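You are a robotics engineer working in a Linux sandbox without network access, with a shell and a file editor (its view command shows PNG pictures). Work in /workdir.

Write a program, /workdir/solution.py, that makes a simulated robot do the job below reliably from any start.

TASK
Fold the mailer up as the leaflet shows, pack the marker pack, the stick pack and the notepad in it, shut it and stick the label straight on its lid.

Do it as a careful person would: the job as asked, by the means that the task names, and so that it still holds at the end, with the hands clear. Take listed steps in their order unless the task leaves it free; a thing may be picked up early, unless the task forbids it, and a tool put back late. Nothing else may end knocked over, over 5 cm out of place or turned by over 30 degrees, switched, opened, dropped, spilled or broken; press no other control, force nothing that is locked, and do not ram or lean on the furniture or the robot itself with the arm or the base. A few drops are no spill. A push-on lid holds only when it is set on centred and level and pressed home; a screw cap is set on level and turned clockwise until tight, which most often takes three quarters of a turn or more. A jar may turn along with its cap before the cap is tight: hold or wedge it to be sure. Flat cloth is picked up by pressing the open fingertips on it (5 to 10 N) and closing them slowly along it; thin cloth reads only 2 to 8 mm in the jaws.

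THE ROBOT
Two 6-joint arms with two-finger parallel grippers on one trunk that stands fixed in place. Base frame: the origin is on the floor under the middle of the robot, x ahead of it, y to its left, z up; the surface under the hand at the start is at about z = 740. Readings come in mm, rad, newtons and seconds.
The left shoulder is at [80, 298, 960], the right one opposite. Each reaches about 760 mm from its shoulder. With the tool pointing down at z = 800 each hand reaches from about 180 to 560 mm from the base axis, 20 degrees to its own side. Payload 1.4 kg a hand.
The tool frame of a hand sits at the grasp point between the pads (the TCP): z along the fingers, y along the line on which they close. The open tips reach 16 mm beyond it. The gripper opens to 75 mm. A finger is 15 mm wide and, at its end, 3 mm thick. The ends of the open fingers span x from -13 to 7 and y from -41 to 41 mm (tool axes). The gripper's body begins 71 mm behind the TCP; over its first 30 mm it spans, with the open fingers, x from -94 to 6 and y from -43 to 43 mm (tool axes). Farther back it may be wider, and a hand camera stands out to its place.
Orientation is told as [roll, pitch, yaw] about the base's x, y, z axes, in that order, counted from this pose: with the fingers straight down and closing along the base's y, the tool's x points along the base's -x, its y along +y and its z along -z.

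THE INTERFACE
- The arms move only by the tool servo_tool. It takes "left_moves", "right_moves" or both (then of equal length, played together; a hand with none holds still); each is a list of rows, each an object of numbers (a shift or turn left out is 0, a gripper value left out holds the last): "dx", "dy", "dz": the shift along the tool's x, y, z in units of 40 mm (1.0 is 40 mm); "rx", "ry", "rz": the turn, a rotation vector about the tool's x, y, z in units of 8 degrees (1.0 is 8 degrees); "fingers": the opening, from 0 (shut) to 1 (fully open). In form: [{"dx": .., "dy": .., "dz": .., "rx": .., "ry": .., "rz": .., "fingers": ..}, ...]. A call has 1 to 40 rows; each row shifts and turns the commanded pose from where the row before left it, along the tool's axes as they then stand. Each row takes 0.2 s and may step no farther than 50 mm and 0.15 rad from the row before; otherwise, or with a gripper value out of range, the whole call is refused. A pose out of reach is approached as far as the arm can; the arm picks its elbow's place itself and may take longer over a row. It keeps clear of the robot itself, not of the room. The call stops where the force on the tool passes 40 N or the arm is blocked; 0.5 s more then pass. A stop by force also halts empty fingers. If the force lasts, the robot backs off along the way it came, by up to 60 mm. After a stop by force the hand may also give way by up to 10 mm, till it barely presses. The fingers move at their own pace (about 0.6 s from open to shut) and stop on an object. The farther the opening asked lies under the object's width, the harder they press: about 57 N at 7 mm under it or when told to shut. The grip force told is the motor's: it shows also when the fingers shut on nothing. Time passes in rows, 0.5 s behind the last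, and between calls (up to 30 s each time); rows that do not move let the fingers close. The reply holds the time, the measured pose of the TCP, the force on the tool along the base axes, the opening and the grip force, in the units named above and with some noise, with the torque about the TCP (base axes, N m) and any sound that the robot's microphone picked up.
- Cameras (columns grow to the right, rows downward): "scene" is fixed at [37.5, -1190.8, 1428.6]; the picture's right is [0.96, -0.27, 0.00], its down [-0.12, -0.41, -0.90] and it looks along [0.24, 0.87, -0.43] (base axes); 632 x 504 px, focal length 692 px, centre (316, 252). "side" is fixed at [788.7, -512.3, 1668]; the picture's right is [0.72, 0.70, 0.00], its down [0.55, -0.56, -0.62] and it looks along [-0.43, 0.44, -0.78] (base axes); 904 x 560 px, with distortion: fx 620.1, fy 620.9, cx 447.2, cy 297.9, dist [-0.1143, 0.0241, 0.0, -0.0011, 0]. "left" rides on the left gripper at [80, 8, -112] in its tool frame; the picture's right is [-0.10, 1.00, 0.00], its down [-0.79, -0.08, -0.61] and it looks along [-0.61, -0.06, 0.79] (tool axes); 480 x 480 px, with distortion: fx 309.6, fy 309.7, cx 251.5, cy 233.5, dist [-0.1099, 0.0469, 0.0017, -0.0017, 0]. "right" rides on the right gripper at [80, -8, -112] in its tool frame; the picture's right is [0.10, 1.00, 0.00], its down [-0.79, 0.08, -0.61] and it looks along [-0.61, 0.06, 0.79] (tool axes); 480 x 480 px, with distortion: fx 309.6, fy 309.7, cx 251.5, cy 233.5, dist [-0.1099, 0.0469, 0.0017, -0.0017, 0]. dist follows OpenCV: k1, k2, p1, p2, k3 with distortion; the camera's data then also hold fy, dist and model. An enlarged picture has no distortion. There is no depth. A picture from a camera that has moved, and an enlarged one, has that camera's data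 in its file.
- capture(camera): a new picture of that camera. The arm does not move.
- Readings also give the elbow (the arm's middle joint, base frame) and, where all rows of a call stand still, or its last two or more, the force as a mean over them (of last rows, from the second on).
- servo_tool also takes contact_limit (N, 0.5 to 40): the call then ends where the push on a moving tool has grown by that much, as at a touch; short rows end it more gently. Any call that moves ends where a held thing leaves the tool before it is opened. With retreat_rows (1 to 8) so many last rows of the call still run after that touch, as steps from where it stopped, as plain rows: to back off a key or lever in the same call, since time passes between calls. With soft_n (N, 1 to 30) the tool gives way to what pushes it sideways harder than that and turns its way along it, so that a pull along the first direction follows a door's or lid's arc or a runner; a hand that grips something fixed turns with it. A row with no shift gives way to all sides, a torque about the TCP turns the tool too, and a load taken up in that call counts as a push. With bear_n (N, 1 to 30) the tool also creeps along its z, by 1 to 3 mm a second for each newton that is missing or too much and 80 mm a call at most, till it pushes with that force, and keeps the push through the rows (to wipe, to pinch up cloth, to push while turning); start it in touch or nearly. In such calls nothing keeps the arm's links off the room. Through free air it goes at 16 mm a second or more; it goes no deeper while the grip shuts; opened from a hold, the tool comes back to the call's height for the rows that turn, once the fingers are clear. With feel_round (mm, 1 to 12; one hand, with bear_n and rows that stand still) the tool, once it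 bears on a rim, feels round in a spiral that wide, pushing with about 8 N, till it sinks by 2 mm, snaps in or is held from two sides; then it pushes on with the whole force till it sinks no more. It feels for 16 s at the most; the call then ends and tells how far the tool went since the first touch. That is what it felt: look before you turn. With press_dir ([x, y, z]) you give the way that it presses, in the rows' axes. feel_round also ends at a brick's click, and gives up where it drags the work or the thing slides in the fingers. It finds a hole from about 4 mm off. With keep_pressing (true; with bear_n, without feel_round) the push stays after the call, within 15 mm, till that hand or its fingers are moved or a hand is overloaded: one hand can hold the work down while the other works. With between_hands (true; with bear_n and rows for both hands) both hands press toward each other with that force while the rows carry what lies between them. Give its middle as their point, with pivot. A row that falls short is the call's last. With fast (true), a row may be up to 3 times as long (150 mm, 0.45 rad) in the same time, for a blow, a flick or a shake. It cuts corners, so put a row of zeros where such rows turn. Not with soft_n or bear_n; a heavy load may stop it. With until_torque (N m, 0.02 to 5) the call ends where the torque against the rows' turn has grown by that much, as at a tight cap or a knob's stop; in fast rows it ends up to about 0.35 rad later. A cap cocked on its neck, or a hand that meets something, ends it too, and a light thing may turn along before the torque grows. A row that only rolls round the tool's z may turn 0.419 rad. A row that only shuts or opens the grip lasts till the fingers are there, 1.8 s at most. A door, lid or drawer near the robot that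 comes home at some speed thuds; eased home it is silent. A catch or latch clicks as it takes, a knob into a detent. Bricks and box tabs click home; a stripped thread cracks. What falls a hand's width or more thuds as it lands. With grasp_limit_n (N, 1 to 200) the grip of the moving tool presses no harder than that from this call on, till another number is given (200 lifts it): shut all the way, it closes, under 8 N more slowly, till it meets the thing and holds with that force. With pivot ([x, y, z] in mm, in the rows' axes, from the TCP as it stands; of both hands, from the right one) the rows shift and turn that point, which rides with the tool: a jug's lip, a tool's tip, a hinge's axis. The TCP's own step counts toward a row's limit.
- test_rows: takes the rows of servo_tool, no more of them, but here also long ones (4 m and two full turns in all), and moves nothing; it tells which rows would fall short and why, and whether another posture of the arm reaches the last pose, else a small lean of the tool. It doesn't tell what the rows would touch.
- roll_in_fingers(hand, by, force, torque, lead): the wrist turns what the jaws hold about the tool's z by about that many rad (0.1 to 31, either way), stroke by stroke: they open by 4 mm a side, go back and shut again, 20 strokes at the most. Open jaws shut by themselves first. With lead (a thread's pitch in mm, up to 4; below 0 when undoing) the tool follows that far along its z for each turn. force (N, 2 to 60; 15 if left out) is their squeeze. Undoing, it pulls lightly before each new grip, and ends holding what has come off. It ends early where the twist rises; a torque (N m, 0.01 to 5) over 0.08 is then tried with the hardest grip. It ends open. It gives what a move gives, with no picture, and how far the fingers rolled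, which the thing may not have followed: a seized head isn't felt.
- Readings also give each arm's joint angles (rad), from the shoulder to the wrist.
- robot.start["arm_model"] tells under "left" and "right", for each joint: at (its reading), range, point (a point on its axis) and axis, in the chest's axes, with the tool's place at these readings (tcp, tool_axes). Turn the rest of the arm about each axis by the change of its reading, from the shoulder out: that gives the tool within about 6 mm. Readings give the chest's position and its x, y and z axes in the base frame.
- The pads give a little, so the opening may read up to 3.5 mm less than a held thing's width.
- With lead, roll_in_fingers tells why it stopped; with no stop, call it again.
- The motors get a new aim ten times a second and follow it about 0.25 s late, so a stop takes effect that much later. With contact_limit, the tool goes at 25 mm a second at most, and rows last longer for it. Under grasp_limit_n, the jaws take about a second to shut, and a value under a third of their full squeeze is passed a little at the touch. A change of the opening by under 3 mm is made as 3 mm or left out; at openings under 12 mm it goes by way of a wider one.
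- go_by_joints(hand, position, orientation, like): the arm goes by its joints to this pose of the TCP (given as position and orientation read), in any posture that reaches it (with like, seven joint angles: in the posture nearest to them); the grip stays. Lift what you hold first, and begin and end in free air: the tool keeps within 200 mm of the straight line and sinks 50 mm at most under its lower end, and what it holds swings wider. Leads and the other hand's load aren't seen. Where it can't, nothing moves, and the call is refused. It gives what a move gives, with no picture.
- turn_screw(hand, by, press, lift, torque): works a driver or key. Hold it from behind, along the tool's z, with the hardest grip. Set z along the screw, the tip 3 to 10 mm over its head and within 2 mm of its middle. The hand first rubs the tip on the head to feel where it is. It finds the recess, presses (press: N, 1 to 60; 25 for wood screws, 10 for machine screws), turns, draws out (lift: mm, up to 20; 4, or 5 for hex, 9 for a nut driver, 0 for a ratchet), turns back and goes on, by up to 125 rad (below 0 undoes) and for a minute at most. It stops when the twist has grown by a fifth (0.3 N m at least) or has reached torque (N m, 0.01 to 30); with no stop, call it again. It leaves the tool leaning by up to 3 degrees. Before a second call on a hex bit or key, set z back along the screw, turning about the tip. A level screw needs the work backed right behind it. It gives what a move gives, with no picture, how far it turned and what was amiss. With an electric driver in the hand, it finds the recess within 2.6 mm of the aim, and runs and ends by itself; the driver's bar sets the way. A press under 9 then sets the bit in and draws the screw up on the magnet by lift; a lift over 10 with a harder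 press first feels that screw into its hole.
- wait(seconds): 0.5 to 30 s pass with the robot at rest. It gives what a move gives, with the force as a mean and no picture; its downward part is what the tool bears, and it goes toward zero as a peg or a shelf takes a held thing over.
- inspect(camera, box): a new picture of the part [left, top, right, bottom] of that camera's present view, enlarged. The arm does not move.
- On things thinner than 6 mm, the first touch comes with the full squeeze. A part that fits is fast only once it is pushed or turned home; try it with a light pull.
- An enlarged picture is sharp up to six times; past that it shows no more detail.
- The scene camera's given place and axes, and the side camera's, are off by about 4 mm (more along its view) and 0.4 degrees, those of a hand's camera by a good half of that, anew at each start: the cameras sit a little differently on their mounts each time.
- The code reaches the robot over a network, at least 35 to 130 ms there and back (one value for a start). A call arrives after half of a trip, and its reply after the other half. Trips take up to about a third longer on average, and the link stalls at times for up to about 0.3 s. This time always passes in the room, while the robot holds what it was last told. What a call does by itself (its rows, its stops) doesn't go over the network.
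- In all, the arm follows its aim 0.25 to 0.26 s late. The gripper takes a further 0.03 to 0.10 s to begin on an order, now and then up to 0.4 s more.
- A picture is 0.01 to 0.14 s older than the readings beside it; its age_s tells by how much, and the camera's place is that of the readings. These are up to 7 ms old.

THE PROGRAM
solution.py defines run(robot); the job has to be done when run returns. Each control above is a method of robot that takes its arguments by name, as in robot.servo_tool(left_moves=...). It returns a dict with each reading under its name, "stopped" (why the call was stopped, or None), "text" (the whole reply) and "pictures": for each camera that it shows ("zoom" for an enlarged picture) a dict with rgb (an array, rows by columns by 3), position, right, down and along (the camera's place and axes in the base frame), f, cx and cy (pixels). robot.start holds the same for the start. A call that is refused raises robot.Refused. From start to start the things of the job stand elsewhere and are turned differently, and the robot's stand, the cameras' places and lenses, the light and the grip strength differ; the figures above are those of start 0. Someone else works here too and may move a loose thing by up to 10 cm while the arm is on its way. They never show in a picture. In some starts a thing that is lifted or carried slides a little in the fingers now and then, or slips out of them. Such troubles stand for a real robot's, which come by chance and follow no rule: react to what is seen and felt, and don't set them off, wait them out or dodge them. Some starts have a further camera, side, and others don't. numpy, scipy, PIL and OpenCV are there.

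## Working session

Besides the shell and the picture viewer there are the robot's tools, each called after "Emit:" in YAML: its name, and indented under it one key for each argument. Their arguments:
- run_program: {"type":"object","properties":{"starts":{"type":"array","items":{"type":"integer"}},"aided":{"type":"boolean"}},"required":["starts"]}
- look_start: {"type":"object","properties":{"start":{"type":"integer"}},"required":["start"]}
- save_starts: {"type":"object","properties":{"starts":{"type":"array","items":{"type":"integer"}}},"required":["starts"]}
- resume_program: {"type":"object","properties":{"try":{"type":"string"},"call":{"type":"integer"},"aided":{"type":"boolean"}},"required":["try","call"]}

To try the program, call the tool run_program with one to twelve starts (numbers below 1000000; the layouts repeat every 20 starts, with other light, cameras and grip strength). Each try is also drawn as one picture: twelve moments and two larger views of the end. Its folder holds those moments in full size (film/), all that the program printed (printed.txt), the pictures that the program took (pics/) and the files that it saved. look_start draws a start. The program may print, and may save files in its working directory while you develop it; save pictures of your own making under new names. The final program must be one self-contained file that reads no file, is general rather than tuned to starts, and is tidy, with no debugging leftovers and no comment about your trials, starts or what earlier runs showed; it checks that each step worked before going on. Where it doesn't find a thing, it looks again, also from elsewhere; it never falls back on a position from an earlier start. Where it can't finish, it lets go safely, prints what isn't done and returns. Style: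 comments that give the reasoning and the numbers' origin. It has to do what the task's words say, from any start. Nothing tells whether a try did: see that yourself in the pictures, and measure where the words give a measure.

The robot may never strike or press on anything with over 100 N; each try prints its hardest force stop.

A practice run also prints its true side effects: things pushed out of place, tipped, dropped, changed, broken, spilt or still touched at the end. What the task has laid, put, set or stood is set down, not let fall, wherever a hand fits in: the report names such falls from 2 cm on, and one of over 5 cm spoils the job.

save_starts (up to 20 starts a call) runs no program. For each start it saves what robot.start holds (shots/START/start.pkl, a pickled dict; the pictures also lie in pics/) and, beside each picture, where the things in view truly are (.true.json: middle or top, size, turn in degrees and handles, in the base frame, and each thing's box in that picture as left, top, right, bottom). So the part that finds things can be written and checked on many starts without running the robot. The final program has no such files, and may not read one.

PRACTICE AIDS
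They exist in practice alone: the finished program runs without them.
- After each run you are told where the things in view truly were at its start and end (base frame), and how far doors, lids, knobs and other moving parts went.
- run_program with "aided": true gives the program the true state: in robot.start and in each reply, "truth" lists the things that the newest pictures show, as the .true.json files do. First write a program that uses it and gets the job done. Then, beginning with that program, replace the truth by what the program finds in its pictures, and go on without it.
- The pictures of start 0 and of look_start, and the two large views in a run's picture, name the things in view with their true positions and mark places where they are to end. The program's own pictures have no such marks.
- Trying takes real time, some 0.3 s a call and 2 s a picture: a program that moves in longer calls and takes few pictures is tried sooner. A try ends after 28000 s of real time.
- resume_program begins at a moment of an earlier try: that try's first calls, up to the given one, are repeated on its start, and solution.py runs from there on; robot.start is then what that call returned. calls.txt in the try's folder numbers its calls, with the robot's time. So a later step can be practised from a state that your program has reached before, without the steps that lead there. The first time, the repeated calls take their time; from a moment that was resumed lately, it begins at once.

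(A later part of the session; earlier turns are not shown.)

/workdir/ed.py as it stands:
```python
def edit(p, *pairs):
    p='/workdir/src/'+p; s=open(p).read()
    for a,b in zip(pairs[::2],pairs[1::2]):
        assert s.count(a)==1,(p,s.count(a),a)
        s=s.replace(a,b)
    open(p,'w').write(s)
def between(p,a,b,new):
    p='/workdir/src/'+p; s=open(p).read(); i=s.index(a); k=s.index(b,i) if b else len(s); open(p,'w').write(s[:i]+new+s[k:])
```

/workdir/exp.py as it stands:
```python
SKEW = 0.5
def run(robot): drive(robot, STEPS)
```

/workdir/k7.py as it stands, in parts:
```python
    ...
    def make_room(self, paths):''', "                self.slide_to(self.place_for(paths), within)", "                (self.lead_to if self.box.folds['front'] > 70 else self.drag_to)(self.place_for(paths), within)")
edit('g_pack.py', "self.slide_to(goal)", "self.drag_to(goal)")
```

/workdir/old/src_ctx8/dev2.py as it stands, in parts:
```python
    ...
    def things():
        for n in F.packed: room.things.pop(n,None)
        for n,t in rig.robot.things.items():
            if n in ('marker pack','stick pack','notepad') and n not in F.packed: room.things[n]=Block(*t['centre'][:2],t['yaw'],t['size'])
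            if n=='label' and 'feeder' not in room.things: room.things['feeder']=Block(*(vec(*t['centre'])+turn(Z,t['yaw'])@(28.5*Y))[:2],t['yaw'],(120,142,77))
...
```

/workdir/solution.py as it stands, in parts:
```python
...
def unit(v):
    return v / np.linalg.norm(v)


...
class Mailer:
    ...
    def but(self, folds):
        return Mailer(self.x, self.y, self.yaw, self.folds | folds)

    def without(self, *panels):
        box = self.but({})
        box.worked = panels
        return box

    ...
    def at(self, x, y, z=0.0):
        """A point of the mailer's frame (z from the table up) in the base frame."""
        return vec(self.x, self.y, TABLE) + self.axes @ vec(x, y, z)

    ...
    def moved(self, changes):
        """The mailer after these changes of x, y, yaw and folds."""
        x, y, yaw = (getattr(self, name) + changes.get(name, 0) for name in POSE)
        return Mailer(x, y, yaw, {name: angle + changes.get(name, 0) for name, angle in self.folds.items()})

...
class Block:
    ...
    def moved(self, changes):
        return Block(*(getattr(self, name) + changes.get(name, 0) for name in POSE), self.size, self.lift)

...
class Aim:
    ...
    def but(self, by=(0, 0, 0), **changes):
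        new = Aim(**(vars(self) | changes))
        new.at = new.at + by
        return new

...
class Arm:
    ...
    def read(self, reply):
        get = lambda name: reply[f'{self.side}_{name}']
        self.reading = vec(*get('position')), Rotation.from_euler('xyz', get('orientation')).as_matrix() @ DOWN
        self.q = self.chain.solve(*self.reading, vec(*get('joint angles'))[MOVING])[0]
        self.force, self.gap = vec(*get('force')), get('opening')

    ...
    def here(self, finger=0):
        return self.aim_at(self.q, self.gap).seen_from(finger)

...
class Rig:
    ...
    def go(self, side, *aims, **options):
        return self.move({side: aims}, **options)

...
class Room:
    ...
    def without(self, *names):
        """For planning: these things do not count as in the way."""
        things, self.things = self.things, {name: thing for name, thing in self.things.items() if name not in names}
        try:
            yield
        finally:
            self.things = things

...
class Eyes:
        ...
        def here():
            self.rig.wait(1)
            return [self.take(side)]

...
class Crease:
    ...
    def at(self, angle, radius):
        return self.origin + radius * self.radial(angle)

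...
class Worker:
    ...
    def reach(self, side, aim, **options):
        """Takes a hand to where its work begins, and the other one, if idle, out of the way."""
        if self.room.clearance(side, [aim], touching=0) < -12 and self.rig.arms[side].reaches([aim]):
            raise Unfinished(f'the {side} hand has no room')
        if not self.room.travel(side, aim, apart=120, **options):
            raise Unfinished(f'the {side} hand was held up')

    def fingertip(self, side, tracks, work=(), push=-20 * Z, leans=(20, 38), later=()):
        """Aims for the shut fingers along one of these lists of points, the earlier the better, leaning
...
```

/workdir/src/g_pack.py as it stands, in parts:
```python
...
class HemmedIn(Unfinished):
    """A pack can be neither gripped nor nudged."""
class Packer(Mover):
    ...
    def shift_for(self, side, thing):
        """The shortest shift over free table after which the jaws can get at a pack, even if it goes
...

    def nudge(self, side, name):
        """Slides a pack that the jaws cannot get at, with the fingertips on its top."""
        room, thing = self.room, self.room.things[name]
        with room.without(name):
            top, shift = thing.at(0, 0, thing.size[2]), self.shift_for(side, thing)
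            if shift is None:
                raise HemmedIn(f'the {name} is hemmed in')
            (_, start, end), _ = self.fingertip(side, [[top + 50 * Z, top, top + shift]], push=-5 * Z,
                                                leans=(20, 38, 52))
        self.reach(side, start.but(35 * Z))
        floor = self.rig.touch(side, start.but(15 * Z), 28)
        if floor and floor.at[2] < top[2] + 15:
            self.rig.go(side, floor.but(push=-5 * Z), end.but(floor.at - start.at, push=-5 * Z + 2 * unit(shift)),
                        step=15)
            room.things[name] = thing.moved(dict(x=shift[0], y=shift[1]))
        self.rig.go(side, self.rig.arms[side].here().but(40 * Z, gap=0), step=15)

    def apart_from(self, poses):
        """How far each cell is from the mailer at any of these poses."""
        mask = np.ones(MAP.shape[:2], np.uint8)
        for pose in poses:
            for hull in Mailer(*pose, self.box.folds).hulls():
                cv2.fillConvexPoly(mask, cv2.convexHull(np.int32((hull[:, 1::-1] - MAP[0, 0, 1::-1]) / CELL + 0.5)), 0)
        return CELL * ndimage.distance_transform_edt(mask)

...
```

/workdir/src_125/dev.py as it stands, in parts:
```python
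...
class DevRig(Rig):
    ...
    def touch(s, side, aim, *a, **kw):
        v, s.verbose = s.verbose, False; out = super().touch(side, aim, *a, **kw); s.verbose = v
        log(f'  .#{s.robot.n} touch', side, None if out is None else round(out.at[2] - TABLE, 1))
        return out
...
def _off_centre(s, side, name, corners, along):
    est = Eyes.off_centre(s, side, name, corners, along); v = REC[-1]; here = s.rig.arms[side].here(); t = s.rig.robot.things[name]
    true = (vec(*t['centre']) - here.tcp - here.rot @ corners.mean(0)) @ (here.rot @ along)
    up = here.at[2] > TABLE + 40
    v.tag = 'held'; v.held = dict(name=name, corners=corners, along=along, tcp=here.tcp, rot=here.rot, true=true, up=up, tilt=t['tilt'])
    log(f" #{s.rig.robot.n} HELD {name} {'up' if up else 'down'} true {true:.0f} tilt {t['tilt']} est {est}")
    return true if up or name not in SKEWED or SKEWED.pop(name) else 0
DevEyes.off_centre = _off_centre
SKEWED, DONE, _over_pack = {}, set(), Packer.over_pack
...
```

```bash
cd /workdir && sed -n 1,231p src/b_motion.py; sed -n 1,51p src/f_work.py
```

```text
class Aim:
    """A place for one hand: the tool has the axes `rot`, its fingers are `gap` mm apart, and the
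    end of one finger (`finger` = -1 or 1 along the tool's y; 0 is midway between the two) is at
    `at`. The hand pushes with the force `push`, at a point that lies `lever` from that end.
    `box` is the mailer as it will then stand, where the hand has changed it on the way."""

    def __init__(self, at, rot, gap=0.0, finger=0, push=(0, 0, 0), lever=(0, 0, 0), box=None):
        self.at, self.rot, self.gap, self.finger, self.box = np.array(at, float), rot, gap, finger, box
        self.push, self.lever = np.array(push, float), np.array(lever, float)

    def but(self, by=(0, 0, 0), **changes):
        new = Aim(**(vars(self) | changes))
        new.at = new.at + by
        return new

    @property
    def tcp(self):
        return self.at - self.rot @ vec(0, self.finger * max(self.gap, 0) / 2, 16)

    def seen_from(self, finger):
        return self.but(self.rot[:, 1] * (finger - self.finger) * max(self.gap, 0) / 2, finger=finger)

    def toward(self, goal, share):
        own = self.seen_from(goal.finger)
        mix = lambda a, b: a + share * (b - a)
        rot = own.rot @ turn(share * turn_vector(own.rot.T @ goal.rot))
        return Aim(mix(own.at, goal.at), rot, mix(own.gap, goal.gap), goal.finger, mix(own.push, goal.push),
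                   mix(own.lever, goal.lever))


class Arm:
    """One arm: what it was last told, what it reads, and how its readings are off."""

    def __init__(self, start, side):
        self.side, self.chain = side, Chain(start, side)
        self.error, self.true = np.zeros(12), self.chain
        self.load = np.zeros((0, 4))        # spheres of what the jaws carry, in the tool's frame
        self.read(start)
        self.rest()

    def read(self, reply):
        get = lambda name: reply[f'{self.side}_{name}']
        self.reading = vec(*get('position')), Rotation.from_euler('xyz', get('orientation')).as_matrix() @ DOWN
        self.q = self.chain.solve(*self.reading, vec(*get('joint angles'))[MOVING])[0]
        self.force, self.gap = vec(*get('force')), get('opening')

    def rest(self, gap=None):
        """At the start, and after a stop, the command lies where the tool is."""
        self.told, self.aim = self.reading, self.aim_at(self.q, self.gap if gap is None else gap)
        self.wanted, self.drag, self.unsure = self.q, np.zeros(6), False

    def fall_short(self):
        """Where the robot ends a call short of its aims, the command is left at a pose that can only
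        be guessed from the readings."""
        self.wanted, self.unsure = self.q, True
        self.aim = self.aim_at(self.q, self.aim.gap).but(push=self.aim.push, lever=self.aim.lever)
        self.told = self.command(self.aim)

    def correct(self):
        """Takes up the errors found so far."""
        self.true = self.chain.off_by(self.error)
        self.aim = self.aim_at(self.wanted, self.aim.gap).but(push=self.aim.push, lever=self.aim.lever)

    def aim_at(self, q, gap):
        position, rot = self.true.pose(q)
        return Aim(position + 16 * rot[:, 2], rot, gap)

    def here(self, finger=0):
        return self.aim_at(self.q, self.gap).seen_from(finger)

    def joints_for(self, aim, near=None):
        """Joint angles for an aim and their miss: near the given ones if that reaches it, else
        from a half-bent arm that points at the aim."""
        found = [] if near is None else [self.true.solve(aim.tcp, aim.rot, near)]
        if not found or found[0][1] > 1:
            way = aim.at - self.true.points[0]
            q = np.r_[np.arctan2(way[1], way[0]) * self.true.axes[0, 2], np.radians([35, 100, 45, 90, 0])]
            found.append(self.true.solve(aim.tcp, aim.rot, q))
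        return min(found, key=lambda result: round(result[1] / 3))

    def bulks(self, aims):
        """For each aim what the arm fills, as (true spheres, spheres as read and as told); None
        where the aim is out of reach."""
        q, (low, high) = None, self.chain.limits.T
        for aim in aims:
            q, miss = self.joints_for(aim, q)
            asked = q + self.true.give(q, aim.at + aim.lever, aim.push)
            within = miss < 1 and (asked > low + 0.04).all() and (asked < high - 0.04).all() and self.chain.handy(q)
            yield self.bulk(q, aim.gap, *[asked][:int(aim.push.any())]) if within else None

    def bulk(self, q, gap, *asked):
        return (self.true.spheres(q, gap, self.load),
                np.vstack([self.chain.spheres(own, gap, self.load[:0]) for own in (q, *asked)]))

    def sweep(self, aims=()):
        """All that the arm fills at these aims, or else where it now is."""
        bulks = [bulk for bulk in self.bulks(aims) if bulk] or [self.bulk(self.q, self.gap)]
        return tuple(np.vstack(part) for part in zip(*bulks))

    def reaches(self, aims):
        return all(self.bulks(aims))

    def between(self, start, goal):
        """Aims up to a goal, at most 30 mm apart. The tool turns as it does when the joints turn
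        evenly, so it never passes the end of the wrist's range."""
        q0, q1 = (self.joints_for(aim, self.wanted)[0] for aim in (start, goal))
        count = int(max(np.abs(q1 - q0).max() / 0.13, np.linalg.norm(goal.tcp - start.tcp) / 30)) + 1
        aims = []
        for share in np.arange(1, count) / count:
            rot = self.true.pose(q0 + share * (q1 - q0))[1]
            aims.append(Aim(start.tcp + share * (goal.tcp - start.tcp) + 16 * rot[:, 2], rot,
                            start.gap + share * (goal.gap - start.gap)))
        return aims + [goal]

    def rows_to(self, goal, step, degrees):
        """The wrist follows its aim about 0.1 s later than the big joints do. That throws the fingers off
        their path by half of the way that the wrist alone carries them in a row, so that is kept short too."""
        wrist_only = np.r_[self.wanted[:3], self.joints_for(goal, self.wanted)[0][3:]]
        swing = np.linalg.norm(self.true.pose(wrist_only)[0] - self.true.pose(self.wanted)[0])
        return max(_rows_needed((self.aim.tcp, self.aim.rot), (goal.tcp, goal.rot), step, degrees),
                   int(swing / min(step, 20)) + 1)

    def command(self, aim):
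        """The pose to ask for. It lies beyond the aim by what the soft joints give under the push
        and by what friction holds each one back in the way that it is turning."""
        q, _ = self.joints_for(aim, self.wanted)
        self.drag, self.wanted = np.clip(self.drag + 2 * (q - self.wanted), -FRICTION, FRICTION), q
        asked = q + self.drag + self.true.give(q, aim.at + aim.lever, aim.push)
        return self.chain.pose(np.clip(asked, *self.chain.limits.T))


def _rows_needed(a, b, step, degrees):
    return max(1, int(np.ceil(max(np.linalg.norm(b[0] - a[0]) / step,
                                  np.degrees(np.linalg.norm(turn_vector(a[1].T @ b[1]))) / degrees) - 1e-6)))


class Rig:
    """The robot, moved by aims in the true base frame."""

    def __init__(self, robot):
        self.robot = robot
        self.arms = {side: Arm(robot.start, side) for side in OTHER}
        self.reply, self.clicks = robot.start, 0

    def take(self, reply):
        self.reply = reply
        self.clicks += reply['text'].count('click')
        for arm in self.arms.values():
            arm.read(reply)
        return reply

    def move(self, paths, step=40, degrees=7.5, carrying=False, **options):
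        """Leads each hand through its list of aims; lists for both hands are played together.
        step and degrees are the most that an aim advances in a row of 0.2 s."""
        paths = {side: [path] if isinstance(path, Aim) else list(path) for side, path in paths.items()}
        arms = {side: self.arms[side] for side in paths}
        rows, heading_for = {side: [] for side in paths}, []
        for index in range(max(map(len, paths.values()))):
            goals = {side: path[min(index, len(path) - 1)] for side, path in paths.items()}
            count = max(arms[side].rows_to(goal, step, degrees) for side, goal in goals.items())
            for share in np.arange(1, count + 1) / count:
                ends = {}
                for side, arm in arms.items():
                    aim = arm.aim.toward(goals[side], share)
                    ends[side] = arm.command(aim), aim.gap
                # A change of push moves the command as well: keep that within a row's limits.
                parts = max(_rows_needed(arms[side].told, pose, max(min(45, 1.3 * step), 10), 8.2)
                            for side, (pose, _) in ends.items())
                for side, (pose, gap) in ends.items():
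                    rows[side] += self._rows(arms[side].told, pose, parts, gap)
                    arms[side].told = pose
                heading_for += [index] * parts
            for side, arm in arms.items():
                arm.aim = goals[side]
        for first in range(0, len(next(iter(rows.values()))), 40):
            self.take(self.robot.servo_tool(**{f'{side}_moves': own[first:first + 40]
                                               for side, own in rows.items()}, **options))
            stop = self.reply['stopped']
            if stop:
                row = re.search(r'row (\d+)', self.reply['text'])
                self.after_stop(paths)
                if carrying or 'left the tool' not in stop or not row:
                    return False
                # Card that glides out of the jaws is no mishap.
                index = heading_for[first + int(row[1]) - 1]
                return self.move({side: path[min(index, len(path) - 1):] for side, path in paths.items()},
                                 step, degrees, **options)
            if 'out of reach' in self.reply['text']:
                self.wait(0.5)
                for arm in arms.values():
                    arm.fall_short()
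                return False
        return True

    def after_stop(self, moved):
        """A stop sets the commands of both hands to where they are: an idle one bears down again."""
        idle = {side: arm.aim for side, arm in self.arms.items() if side not in moved and arm.aim.push.any()}
        for arm in self.arms.values():
            arm.rest(arm.aim.gap)
        if idle:
            self.move(idle, step=15)

    def pin(self, side):
        """Gives a hand in free air an absolute command, the pose that it is at."""
        arm = self.arms[side]
        (position, rot), joints = arm.reading, self.reply[f'{side}_joint angles']
        try:
            self.take(self.robot.go_by_joints(hand=side, position=position.tolist(), like=list(joints),
                                              orientation=Rotation.from_matrix(rot @ DOWN).as_euler('xyz').tolist()))
        except self.robot.Refused:
            return
        arm.rest(arm.aim.gap)
        arm.told = position, rot

    @staticmethod
    def _rows(start, end, count, gap):
        spin = turn_vector(start[1].T @ end[1]) / count
        rows = []
        for i in range(count):
            shift = (start[1] @ turn(spin * i)).T @ (end[0] - start[0]) / count
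            values = [*shift / 40, *np.degrees(spin) / 8, np.clip(gap / 75, 0, 1)]
            rows.append(dict(zip(('dx', 'dy', 'dz', 'rx', 'ry', 'rz', 'fingers'), map(float, values))))
        return rows

    def go(self, side, *aims, **options):
        return self.move({side: aims}, **options)

    def wait(self, seconds):
        if self.take(self.robot.wait(seconds=seconds))['stopped']:
            self.after_stop(())



# ------------------------------------------------ what the hands do again and again

class Worker:
    def __init__(self, rig, room, eyes):
        self.rig, self.room, self.eyes = rig, room, eyes
        self.holding = room.holding

    @property
    def box(self):
        return self.room.box

    def look(self, expected=None):
        """Measures the mailer's place anew, and those folds that may have changed."""
        self.eyes.track(expected or {})

    def achieve(self, what, done, attempt, tries=4):
        """Repeats an attempt, which is told how many have failed, till it has worked."""
        for failed in range(tries):
            if done():
                return
            attempt(failed)
        if not done():
            raise Unfinished(f'could not {what}')

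    def press(self, aims, force):
        """Brings fingertips that stand over the card down on it with this force. The height is
        known to about 5 mm and an arm gives 1 mm for 2.5 N, so that goes in steps."""
        self.rig.move({side: aim.but(-3 * Z) for side, aim in aims.items()}, step=15)
        for _ in range(2):
            self.rig.move({side: aim.but(push=-force * Z) for side, aim in aims.items()}, step=15)
            aims = {side: aim.but(np.clip((self.rig.arms[side].force[2] - force) / 2.5, -4, 4) * Z)
                    for side, aim in aims.items()}
        self.holding |= {side: aim.but(push=-force * Z) for side, aim in aims.items()}

    def bear(self, side, aim, force, tries=6):
        """Goes on down from an aim, 2 mm at most a step, till the hand bears with this force."""
        arm = self.rig.arms[side]
        for share in np.minimum(1, -aim.push[2] / force + np.arange(1, tries + 1) / 3):
            aim = aim.but(np.clip((arm.force[2] + aim.push[2]) / 4, -2, 2) * Z, push=-share * force * Z)
            self.rig.go(side, aim, step=6)
        return aim

    def reach(self, side, aim, **options):
        """Takes a hand to where its work begins, and the other one, if idle, out of the way."""
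        if self.room.clearance(side, [aim], touching=0) < -12 and self.rig.arms[side].reaches([aim]):
            raise Unfinished(f'the {side} hand has no room')
        if not self.room.travel(side, aim, apart=120, **options):
            raise Unfinished(f'the {side} hand was held up')
```

```bash
cd /workdir && for r in 122_start163 124_start183; do echo $r; awk '/== walls/{p=1} p&&/marker pack seen|nudge|touch left/{print} /== marker/{exit}' runs/$r/log.txt | cut -c1-190 | head -30; done; echo; grep -c "nudge" runs/12[2-5]_*/log.txt | grep -v ":0"
```

```text
122_start163
  .#602 touch left 21.4
  .#603 nudge l(-321,184,10) e(-6,-20,-11) F(0,5,-2) o0    > 
  .#604 nudge l(-326,181,51) e(-5,-2,0) F(1,1,-2) o0    > 
 #607 marker pack seen (682,340,64) err (-12,8,2) z10 t0
  .#620 touch left 20.6
  .#621 nudge l(-322,176,9) e(-2,-19,-12) F(0,6,-1) o0    > 
  .#622 nudge l(-323,175,47) e(-1,-1,-1) F(0,1,-2) o0    > 
 #625 marker pack seen (684,335,60) err (-5,7,-3) z10 t0
  .#636 touch left 20.8
  .#637 nudge l(-318,186,15) e(-2,-10,-6) F(0,5,3) o0    > 
  .#638 nudge l(-319,185,53) e(-1,-1,-2) F(0,0,-2) o0    > 
 #641 marker pack seen (627,336,62) err (-7,8,-1) z10 t0
 #644 marker pack seen (642,340,62) err (8,10,-1) z10 t0
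  .#652 touch left 3.9
  .#666 touch left 15.7
124_start183
  .#599 touch left 22.1
  .#600 nudge l(-316,191,11) e(-2,-19,-11) F(0,5,-2) o0    > 
  .#601 nudge l(-317,190,51) e(-1,-1,0) F(0,-2,-1) o0    > 
 #604 marker pack seen (684,340,59) err (-6,6,-5) z10 t0
  .#616 touch left 22.0
  .#617 nudge l(-321,184,12) e(-2,-16,-10) F(-1,4,-3) o0    > 
  .#618 nudge l(-321,183,50) e(0,-1,-2) F(0,0,-3) o0    > 
 #621 marker pack seen (660,340,64) err (-6,6,0) z10 t0
  .#630 touch left 22.8
  .#631 nudge l(-321,161,12) e(-2,-15,-10) F(0,5,-2) o0    > 
  .#632 nudge l(-321,161,51) e(-1,0,-1) F(0,2,-2) o0    > 
 #635 marker pack seen (643,338,62) err (-9,6,-2) z10 t0
 #639 marker pack seen (663,341,62) err (11,9,-2) z10 t0
  .#646 touch left 6.1
  .#662 touch left 17.8

runs/122_start158/log.txt:2
runs/122_start161/log.txt:2
runs/122_start163/log.txt:6
runs/122_start165/log.txt:2
runs/122_start167/log.txt:2
runs/122_start174/log.txt:4
runs/123_start171/log.txt:2
runs/123_start172/log.txt:2
runs/123_start174/log.txt:4
runs/123_start176/log.txt:4
runs/123_start177/log.txt:2
runs/124_start177/log.txt:2
runs/124_start181/log.txt:2
runs/124_start183/log.txt:6
runs/124_start185/log.txt:2
runs/125_start181/log.txt:2
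runs/125_start191/log.txt:2
runs/125_start192/log.txt:4
runs/125_start194/log.txt:4
runs/125_start196/log.txt:4
runs/125_start198/log.txt:2
```

```bash
cd /workdir && for f in $(grep -c "nudge" runs/12[2-5]_*/log.txt | grep -v ":0" | cut -d: -f1); do echo "-- $f"; grep -E "nudge|pack seen|notepad seen|touch" $f | grep -B2 -A2 "nudge l\|nudge r" | grep -vE "^--" | cut -c1-110 | sed 's/ *> *$//' | awk '{printf "%s |", $0} /seen/{print ""}' | cut -c1-260 | head -5; echo; done 2>&1 | head -120
```

```text
-- runs/122_start158/log.txt
  .#574 touch left 16.8 |  .#597 touch left 23.9 |  .#598 nudge l(-291,178,22) e(-2,0,-1) F(2,5,6) o0 |  .#599 nudge l(-290,176,62) e(1,-2,-1) F(0,2,-2) o0 | #602 stick pack seen (590,296,58) err (5,0,-2) z10 t0 |
 #605 stick pack seen (592,294,60) err (7,-2,-1) z10 t0 |

-- runs/122_start161/log.txt
  .#120 touch left 21.3 |  .#121 nudge l(-143,356,21) e(0,1,-1) F(-4,-2,8) o0 |  .#122 nudge l(-140,357,62) e(2,1,1) F(0,0,-2) o0 | #125 stick pack seen (278,240,149) err (-4,-1,0) z10 t0 |
 #128 stick pack seen (280,241,149) err (-3,0,0) z10 t0 |

-- runs/122_start163/log.txt
  .#472 touch right 1.1 |  .#602 touch left 21.4 |  .#603 nudge l(-321,184,10) e(-6,-20,-11) F(0,5,-2) o0 |  .#604 nudge l(-326,181,51) e(-5,-2,0) F(1,1,-2) o0 | #607 marker pack seen (682,340,64) err (-12,8,2) z10 t0 |
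  .#620 touch left 20.6 |  .#621 nudge l(-322,176,9) e(-2,-19,-12) F(0,6,-1) o0 |  .#622 nudge l(-323,175,47) e(-1,-1,-1) F(0,1,-2) o0 | #625 marker pack seen (684,335,60) err (-5,7,-3) z10 t0 |
  .#636 touch left 20.8 |  .#637 nudge l(-318,186,15) e(-2,-10,-6) F(0,5,3) o0 |  .#638 nudge l(-319,185,53) e(-1,-1,-2) F(0,0,-2) o0 | #641 marker pack seen (627,336,62) err (-7,8,-1) z10 t0 |
 #644 marker pack seen (642,340,62) err (8,10,-1) z10 t0 |

-- runs/122_start165/log.txt
  .#620 touch left 15.2 |  .#648 touch left 18.7 |  .#649 nudge l(-200,190,19) e(0,-4,0) F(0,6,4) o0 |  .#650 nudge l(-200,190,63) e(1,0,5) F(0,1,-2) o0 | #653 notepad seen (629,245,126) err (2,0,2) z9 t0 |
 #656 notepad seen (635,240,124) err (8,-5,0) z9 t0 |

-- runs/122_start167/log.txt
 #709 notepad seen (253,379,4) err (-3,4,0) z9 t0 |
  .#720 touch left 18.6 |  .#721 nudge l(-279,-88,18) e(-1,3,-1) F(-1,-3,4) o0 |  .#722 nudge l(-279,-88,58) e(0,0,0) F(0,0,-2) o0 | #725 notepad seen (294,364,2) err (-3,2,-1) z9 t0 |
 #728 notepad seen (297,364,2) err (0,2,-1) z9 t0 |

-- runs/122_start174/log.txt
 #516 stick pack seen (455,288,32) err (1,-4,2) z10 t0 |
  .#529 touch left 21.5 |  .#530 nudge l(-311,231,22) e(0,0,0) F(1,6,4) o0 |  .#531 nudge l(-308,230,61) e(3,0,0) F(1,6,-1) o0 | #534 marker pack seen (650,353,122) err (5,6,-2) z10 t0 |
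  .#545 touch left 21.5 |  .#546 nudge l(-310,178,21) e(0,-5,0) F(0,6,3) o0 |  .#547 nudge l(-310,176,61) e(0,-1,0) F(0,0,-2) o0 | #550 marker pack seen (598,350,132) err (9,6,6) z10 t0 |
 #553 marker pack seen (594,350,129) err (5,6,3) z10 t0 |

-- runs/123_start171/log.txt
  .#461 touch right 1.2 |  .#606 touch left 24.4 |  .#607 nudge l(-234,110,24) e(-2,0,0) F(1,4,4) o0 |  .#608 nudge l(-234,117,70) e(0,8,6) F(-1,1,-2) o0 | #611 marker pack seen (480,324,82) err (3,1,2) z10 t0 |
 #614 marker pack seen (481,325,80) err (4,2,0) z10 t0 |

-- runs/123_start172/log.txt
  .#672 touch left 15.7 |  .#694 touch left 28.1 |  .#695 nudge l(-212,-68,27) e(-2,-2,-1) F(-2,-5,5) o0 |  .#696 nudge l(-214,-72,67) e(-1,-4,0) F(0,2,-2) o0 | #699 stick pack seen (285,320,84) err (4,2,2) z10 t0 |
 #702 stick pack seen (283,321,83) err (2,3,1) z10 t0 |

-- runs/123_start174/log.txt
 #517 stick pack seen (455,290,24) err (2,0,-6) z10 t0 |
  .#530 touch left 21.6 |  .#531 nudge l(-284,241,21) e(2,3,0) F(1,5,4) o0 |  .#532 nudge l(-281,243,63) e(3,2,1) F(-1,0,-2) o0 | #535 marker pack seen (651,338,127) err (4,6,2) z10 t0 |
  .#547 touch left 21.6 |  .#548 nudge l(-291,188,21) e(1,-2,0) F(-1,5,3) o0 |  .#549 nudge l(-290,190,62) e(2,1,0) F(0,0,-2) o0 | #552 marker pack seen (600,341,131) err (7,9,5) z10 t0 |
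 #555 marker pack seen (604,330,128) err (10,-2,2) z10 t0 |

-- runs/123_start176/log.txt
  .#400 touch right 0.8 |  .#526 touch left 22.3 |  .#527 nudge l(-358,156,21) e(-5,3,-1) F(-2,6,4) o0 |  .#528 nudge l(-362,158,62) e(-4,1,0) F(0,-1,-2) o0 | #531 marker pack seen (572,413,87) err (-2,5,0) z10 t0 |
 #534 marker pack seen (576,418,86) err (1,10,-2) z10 t0 |
  .#589 touch left 12.2 |  .#616 touch left 21.2 |  .#617 nudge l(-233,214,21) e(-7,6,-1) F(1,7,5) o0 |  .#618 nudge l(-237,216,60) e(-5,2,0) F(1,5,-2) o0 | #653 notepad seen (624,280,144) err (-2,2,-2) z9 t0 |
 #656 notepad seen (630,277,146) err (5,-1,0) z9 t0 |

-- runs/123_start177/log.txt
  .#687 touch left 15.3 |  .#711 touch left 22.0 |  .#712 nudge l(-210,-93,21) e(-1,0,-1) F(2,-3,6) o0 |  .#713 nudge l(-212,-94,62) e(-2,-2,1) F(1,1,-2) o0 | #716 notepad seen (282,302,55) err (-4,4,-2) z9 t0 |
 #719 notepad seen (286,303,57) err (0,5,0) z9 t0 |

-- runs/124_start177/log.txt
  .#632 touch left 13.6 |  .#655 touch left 21.5 |  .#656 nudge l(-201,-80,21) e(4,0,-1) F(2,-4,6) o0 |  .#657 nudge l(-198,-84,61) e(3,-4,0) F(-1,2,-2) o0 | #660 notepad seen (282,299,57) err (-3,4,0) z9 t0 |
 #663 notepad seen (285,300,58) err (0,5,1) z9 t0 |

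-- runs/124_start181/log.txt
  .#121 touch left 20.6 |  .#122 nudge l(-141,358,20) e(-1,2,0) F(-3,-2,7) o0 |  .#123 nudge l(-138,359,62) e(3,0,1) F(0,0,-2) o0 | #126 stick pack seen (277,244,150) err (-6,3,0) z10 t0 |
 #129 stick pack seen (279,242,147) err (-4,0,-3) z10 t0 |

-- runs/124_start183/log.txt
  .#470 touch right -0.1 |  .#599 touch left 22.1 |  .#600 nudge l(-316,191,11) e(-2,-19,-11) F(0,5,-2) o0 |  .#601 nudge l(-317,190,51) e(-1,-1,0) F(0,-2,-1) o0 | #604 marker pack seen (684,340,59) err (-6,6,-5) z10 t0 |
  .#616 touch left 22.0 |  .#617 nudge l(-321,184,12) e(-2,-16,-10) F(-1,4,-3) o0 |  .#618 nudge l(-321,183,50) e(0,-1,-2) F(0,0,-3) o0 | #621 marker pack seen (660,340,64) err (-6,6,0) z10 t0 |
  .#630 touch left 22.8 |  .#631 nudge l(-321,161,12) e(-2,-15,-10) F(0,5,-2) o0 |  .#632 nudge l(-321,161,51) e(-1,0,-1) F(0,2,-2) o0 | #635 marker pack seen (643,338,62) err (-9,6,-2) z10 t0 |
 #639 marker pack seen (663,341,62) err (11,9,-2) z10 t0 |

-- runs/124_start185/log.txt
  .#628 touch left 13.8 |  .#657 touch left 19.0 |  .#658 nudge l(-197,190,19) e(0,-4,0) F(1,3,3) o0 |  .#659 nudge l(-198,190,64) e(-1,0,4) F(0,1,-3) o0 | #662 notepad seen (630,246,122) err (2,0,-3) z9 t0 |
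 #665 notepad seen (639,238,124) err (10,-8,0) z9 t0 |

-- runs/125_start181/log.txt
  .#121 touch left 20.6 |  .#122 nudge l(-141,358,20) e(-1,2,0) F(-4,-2,6) o0 |  .#123 nudge l(-139,359,62) e(2,0,1) F(-2,0,-1) o0 | #126 stick pack seen (277,242,150) err (-6,0,0) z10 t0 |
 #129 stick pack seen (279,242,152) err (-4,1,2) z10 t0 |

-- runs/125_start191/log.txt
  .#421 touch right 1.8 |  .#568 touch left 22.7 |  .#569 nudge l(-236,121,22) e(-2,4,-1) F(1,3,5) o0 |  .#570 nudge l(-239,119,58) e(-3,-3,-4) F(0,1,-2) o0 | #573 marker pack seen (485,325,80) err (3,0,-2) z10 t0 |
 #576 marker pack seen (483,326,82) err (1,2,1) z10 t0 |

-- runs/125_start192/log.txt
  .#669 touch left 18.1 |  .#692 touch left 26.7 |  .#693 nudge l(-201,-34,15) e(2,14,-12) F(0,-2,1) o0 |  .#694 nudge l(-199,-35,56) e(2,-1,2) F(-1,0,-1) o0 | #697 stick pack seen (194,311,81) err (-2,4,0) z10 t0 |
  .#706 touch left 27.9 |  .#707 nudge l(-208,-66,27) e(-1,1,-1) F(0,-4,5) o0 |  .#708 nudge l(-209,-70,69) e(0,-3,2) F(-1,3,-2) o0 | #711 stick pack seen (278,318,86) err (2,2,5) z10 t0 |
 #714 stick pack seen (281,321,86) err (4,5,5) z10 t0 |

-- runs/125_start194/log.txt
 #554 stick pack seen (473,307,30) err (0,0,-2) z10 t0 |
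  .#567 touch left 21.6 |  .#568 nudge l(-280,224,21) e(-1,-2,0) F(-1,5,4) o0 |  .#569 nudge l(-281,223,62) e(-1,-2,1) F(0,1,-2) o0 | #572 marker pack seen (652,324,126) err (7,7,-1) z10 t0 |
  .#585 touch left 21.1 |  .#586 nudge l(-291,173,21) e(-2,-3,-1) F(0,5,4) o0 |  .#587 nudge l(-290,174,62) e(1,1,2) F(0,0,-2) o0 | #590 marker pack seen (595,325,133) err (5,6,6) z10 t0 |
 #593 marker pack seen (596,326,128) err (6,7,2) z10 t0 |

-- runs/125_start196/log.txt
  .#398 touch right 0.8 |  .#524 touch left 23.1 |  .#525 nudge l(-360,145,22) e(-1,-1,-1) F(-2,5,5) o0 |  .#526 nudge l(-360,141,62) e(1,-3,0) F(0,0,-3) o0 | #529 marker pack seen (569,415,84) err (-4,5,-3) z10 t0 |
 #532 marker pack seen (571,420,85) err (-2,10,-2) z10 t0 |
  .#594 touch left 12.0 |  .#619 touch left 21.9 |  .#620 nudge l(-240,209,21) e(-2,2,-1) F(1,5,4) o0 |  .#621 nudge l(-238,211,59) e(1,1,-2) F(0,0,-2) o0 | #624 notepad seen (620,279,144) err (-2,4,-2) z9 t0 |
 #627 notepad seen (623,279,146) err (1,4,0) z9 t0 |

-- runs/125_start198/log.txt
  .#582 touch left 17.6 |  .#608 touch left 22.6 |  .#609 nudge l(-278,198,22) e(-6,0,0) F(1,5,3) o0 |  .#610 nudge l(-282,200,64) e(-4,1,2) F(0,1,-1) o0 | #613 stick pack seen (585,298,67) err (1,2,1) z10 t0 |
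 #616 stick pack seen (591,295,66) err (7,-1,0) z10 t0 |
```

```bash
cd /workdir && cp -r src src_126 && cat > /tmp/e2.py <<'EOF'
exec(open('ed.py').read())
between('g_pack.py', "    def nudge(self, side, name):", "    def apart_from(", '''    def nudge(self, side, name):
        """Slides a pack that the jaws cannot get at, with the fingertips on its top. A far pack's place is known
        to 10 mm, so they aim that far behind its middle: near its front edge they would slip off, while
        from behind it they can still push."""
        rig, room, thing = self.rig, self.room, self.room.things[name]
        with room.without(name):
            shift = self.shift_for(side, thing)
            if shift is None:
                raise HemmedIn(f'the {name} is hemmed in')
            top = thing.at(0, 0, thing.size[2]) - 10 * unit(shift)
            (_, start, end), _ = self.fingertip(side, [[top + 50 * Z, top, top + shift]], push=-5 * Z,
                                                leans=(20, 38, 52))
        self.reach(side, start.but(35 * Z))
        floor = rig.touch(side, start.but(15 * Z), 28)
        first = floor.but(push=-5 * Z) if floor else rig.arms[side].aim
        if first.at[2] < top[2] + 15:
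            rig.go(side, first, end.but(first.at - start.at, push=first.push + 2 * unit(shift)), step=15)
            room.things[name] = thing.moved(dict(x=shift[0], y=shift[1]))
        rig.go(side, rig.arms[side].here().but(40 * Z, gap=0), step=15)

''')
edit('dev.py', "    return true if up or name not in SKEWED or SKEWED.pop(name) else 0\n", "    return est\n")
EOF
python3 /tmp/e2.py && printf 'SKEW = 0\ndef run(robot): drive(robot, STEPS[:STEPS.index("notepad") + 1])\n' > exp.py && ./mkx.sh && python3 undef.py solution.py | grep undefined
```

```text
built
undefined __builtins__ in drive 2976
```

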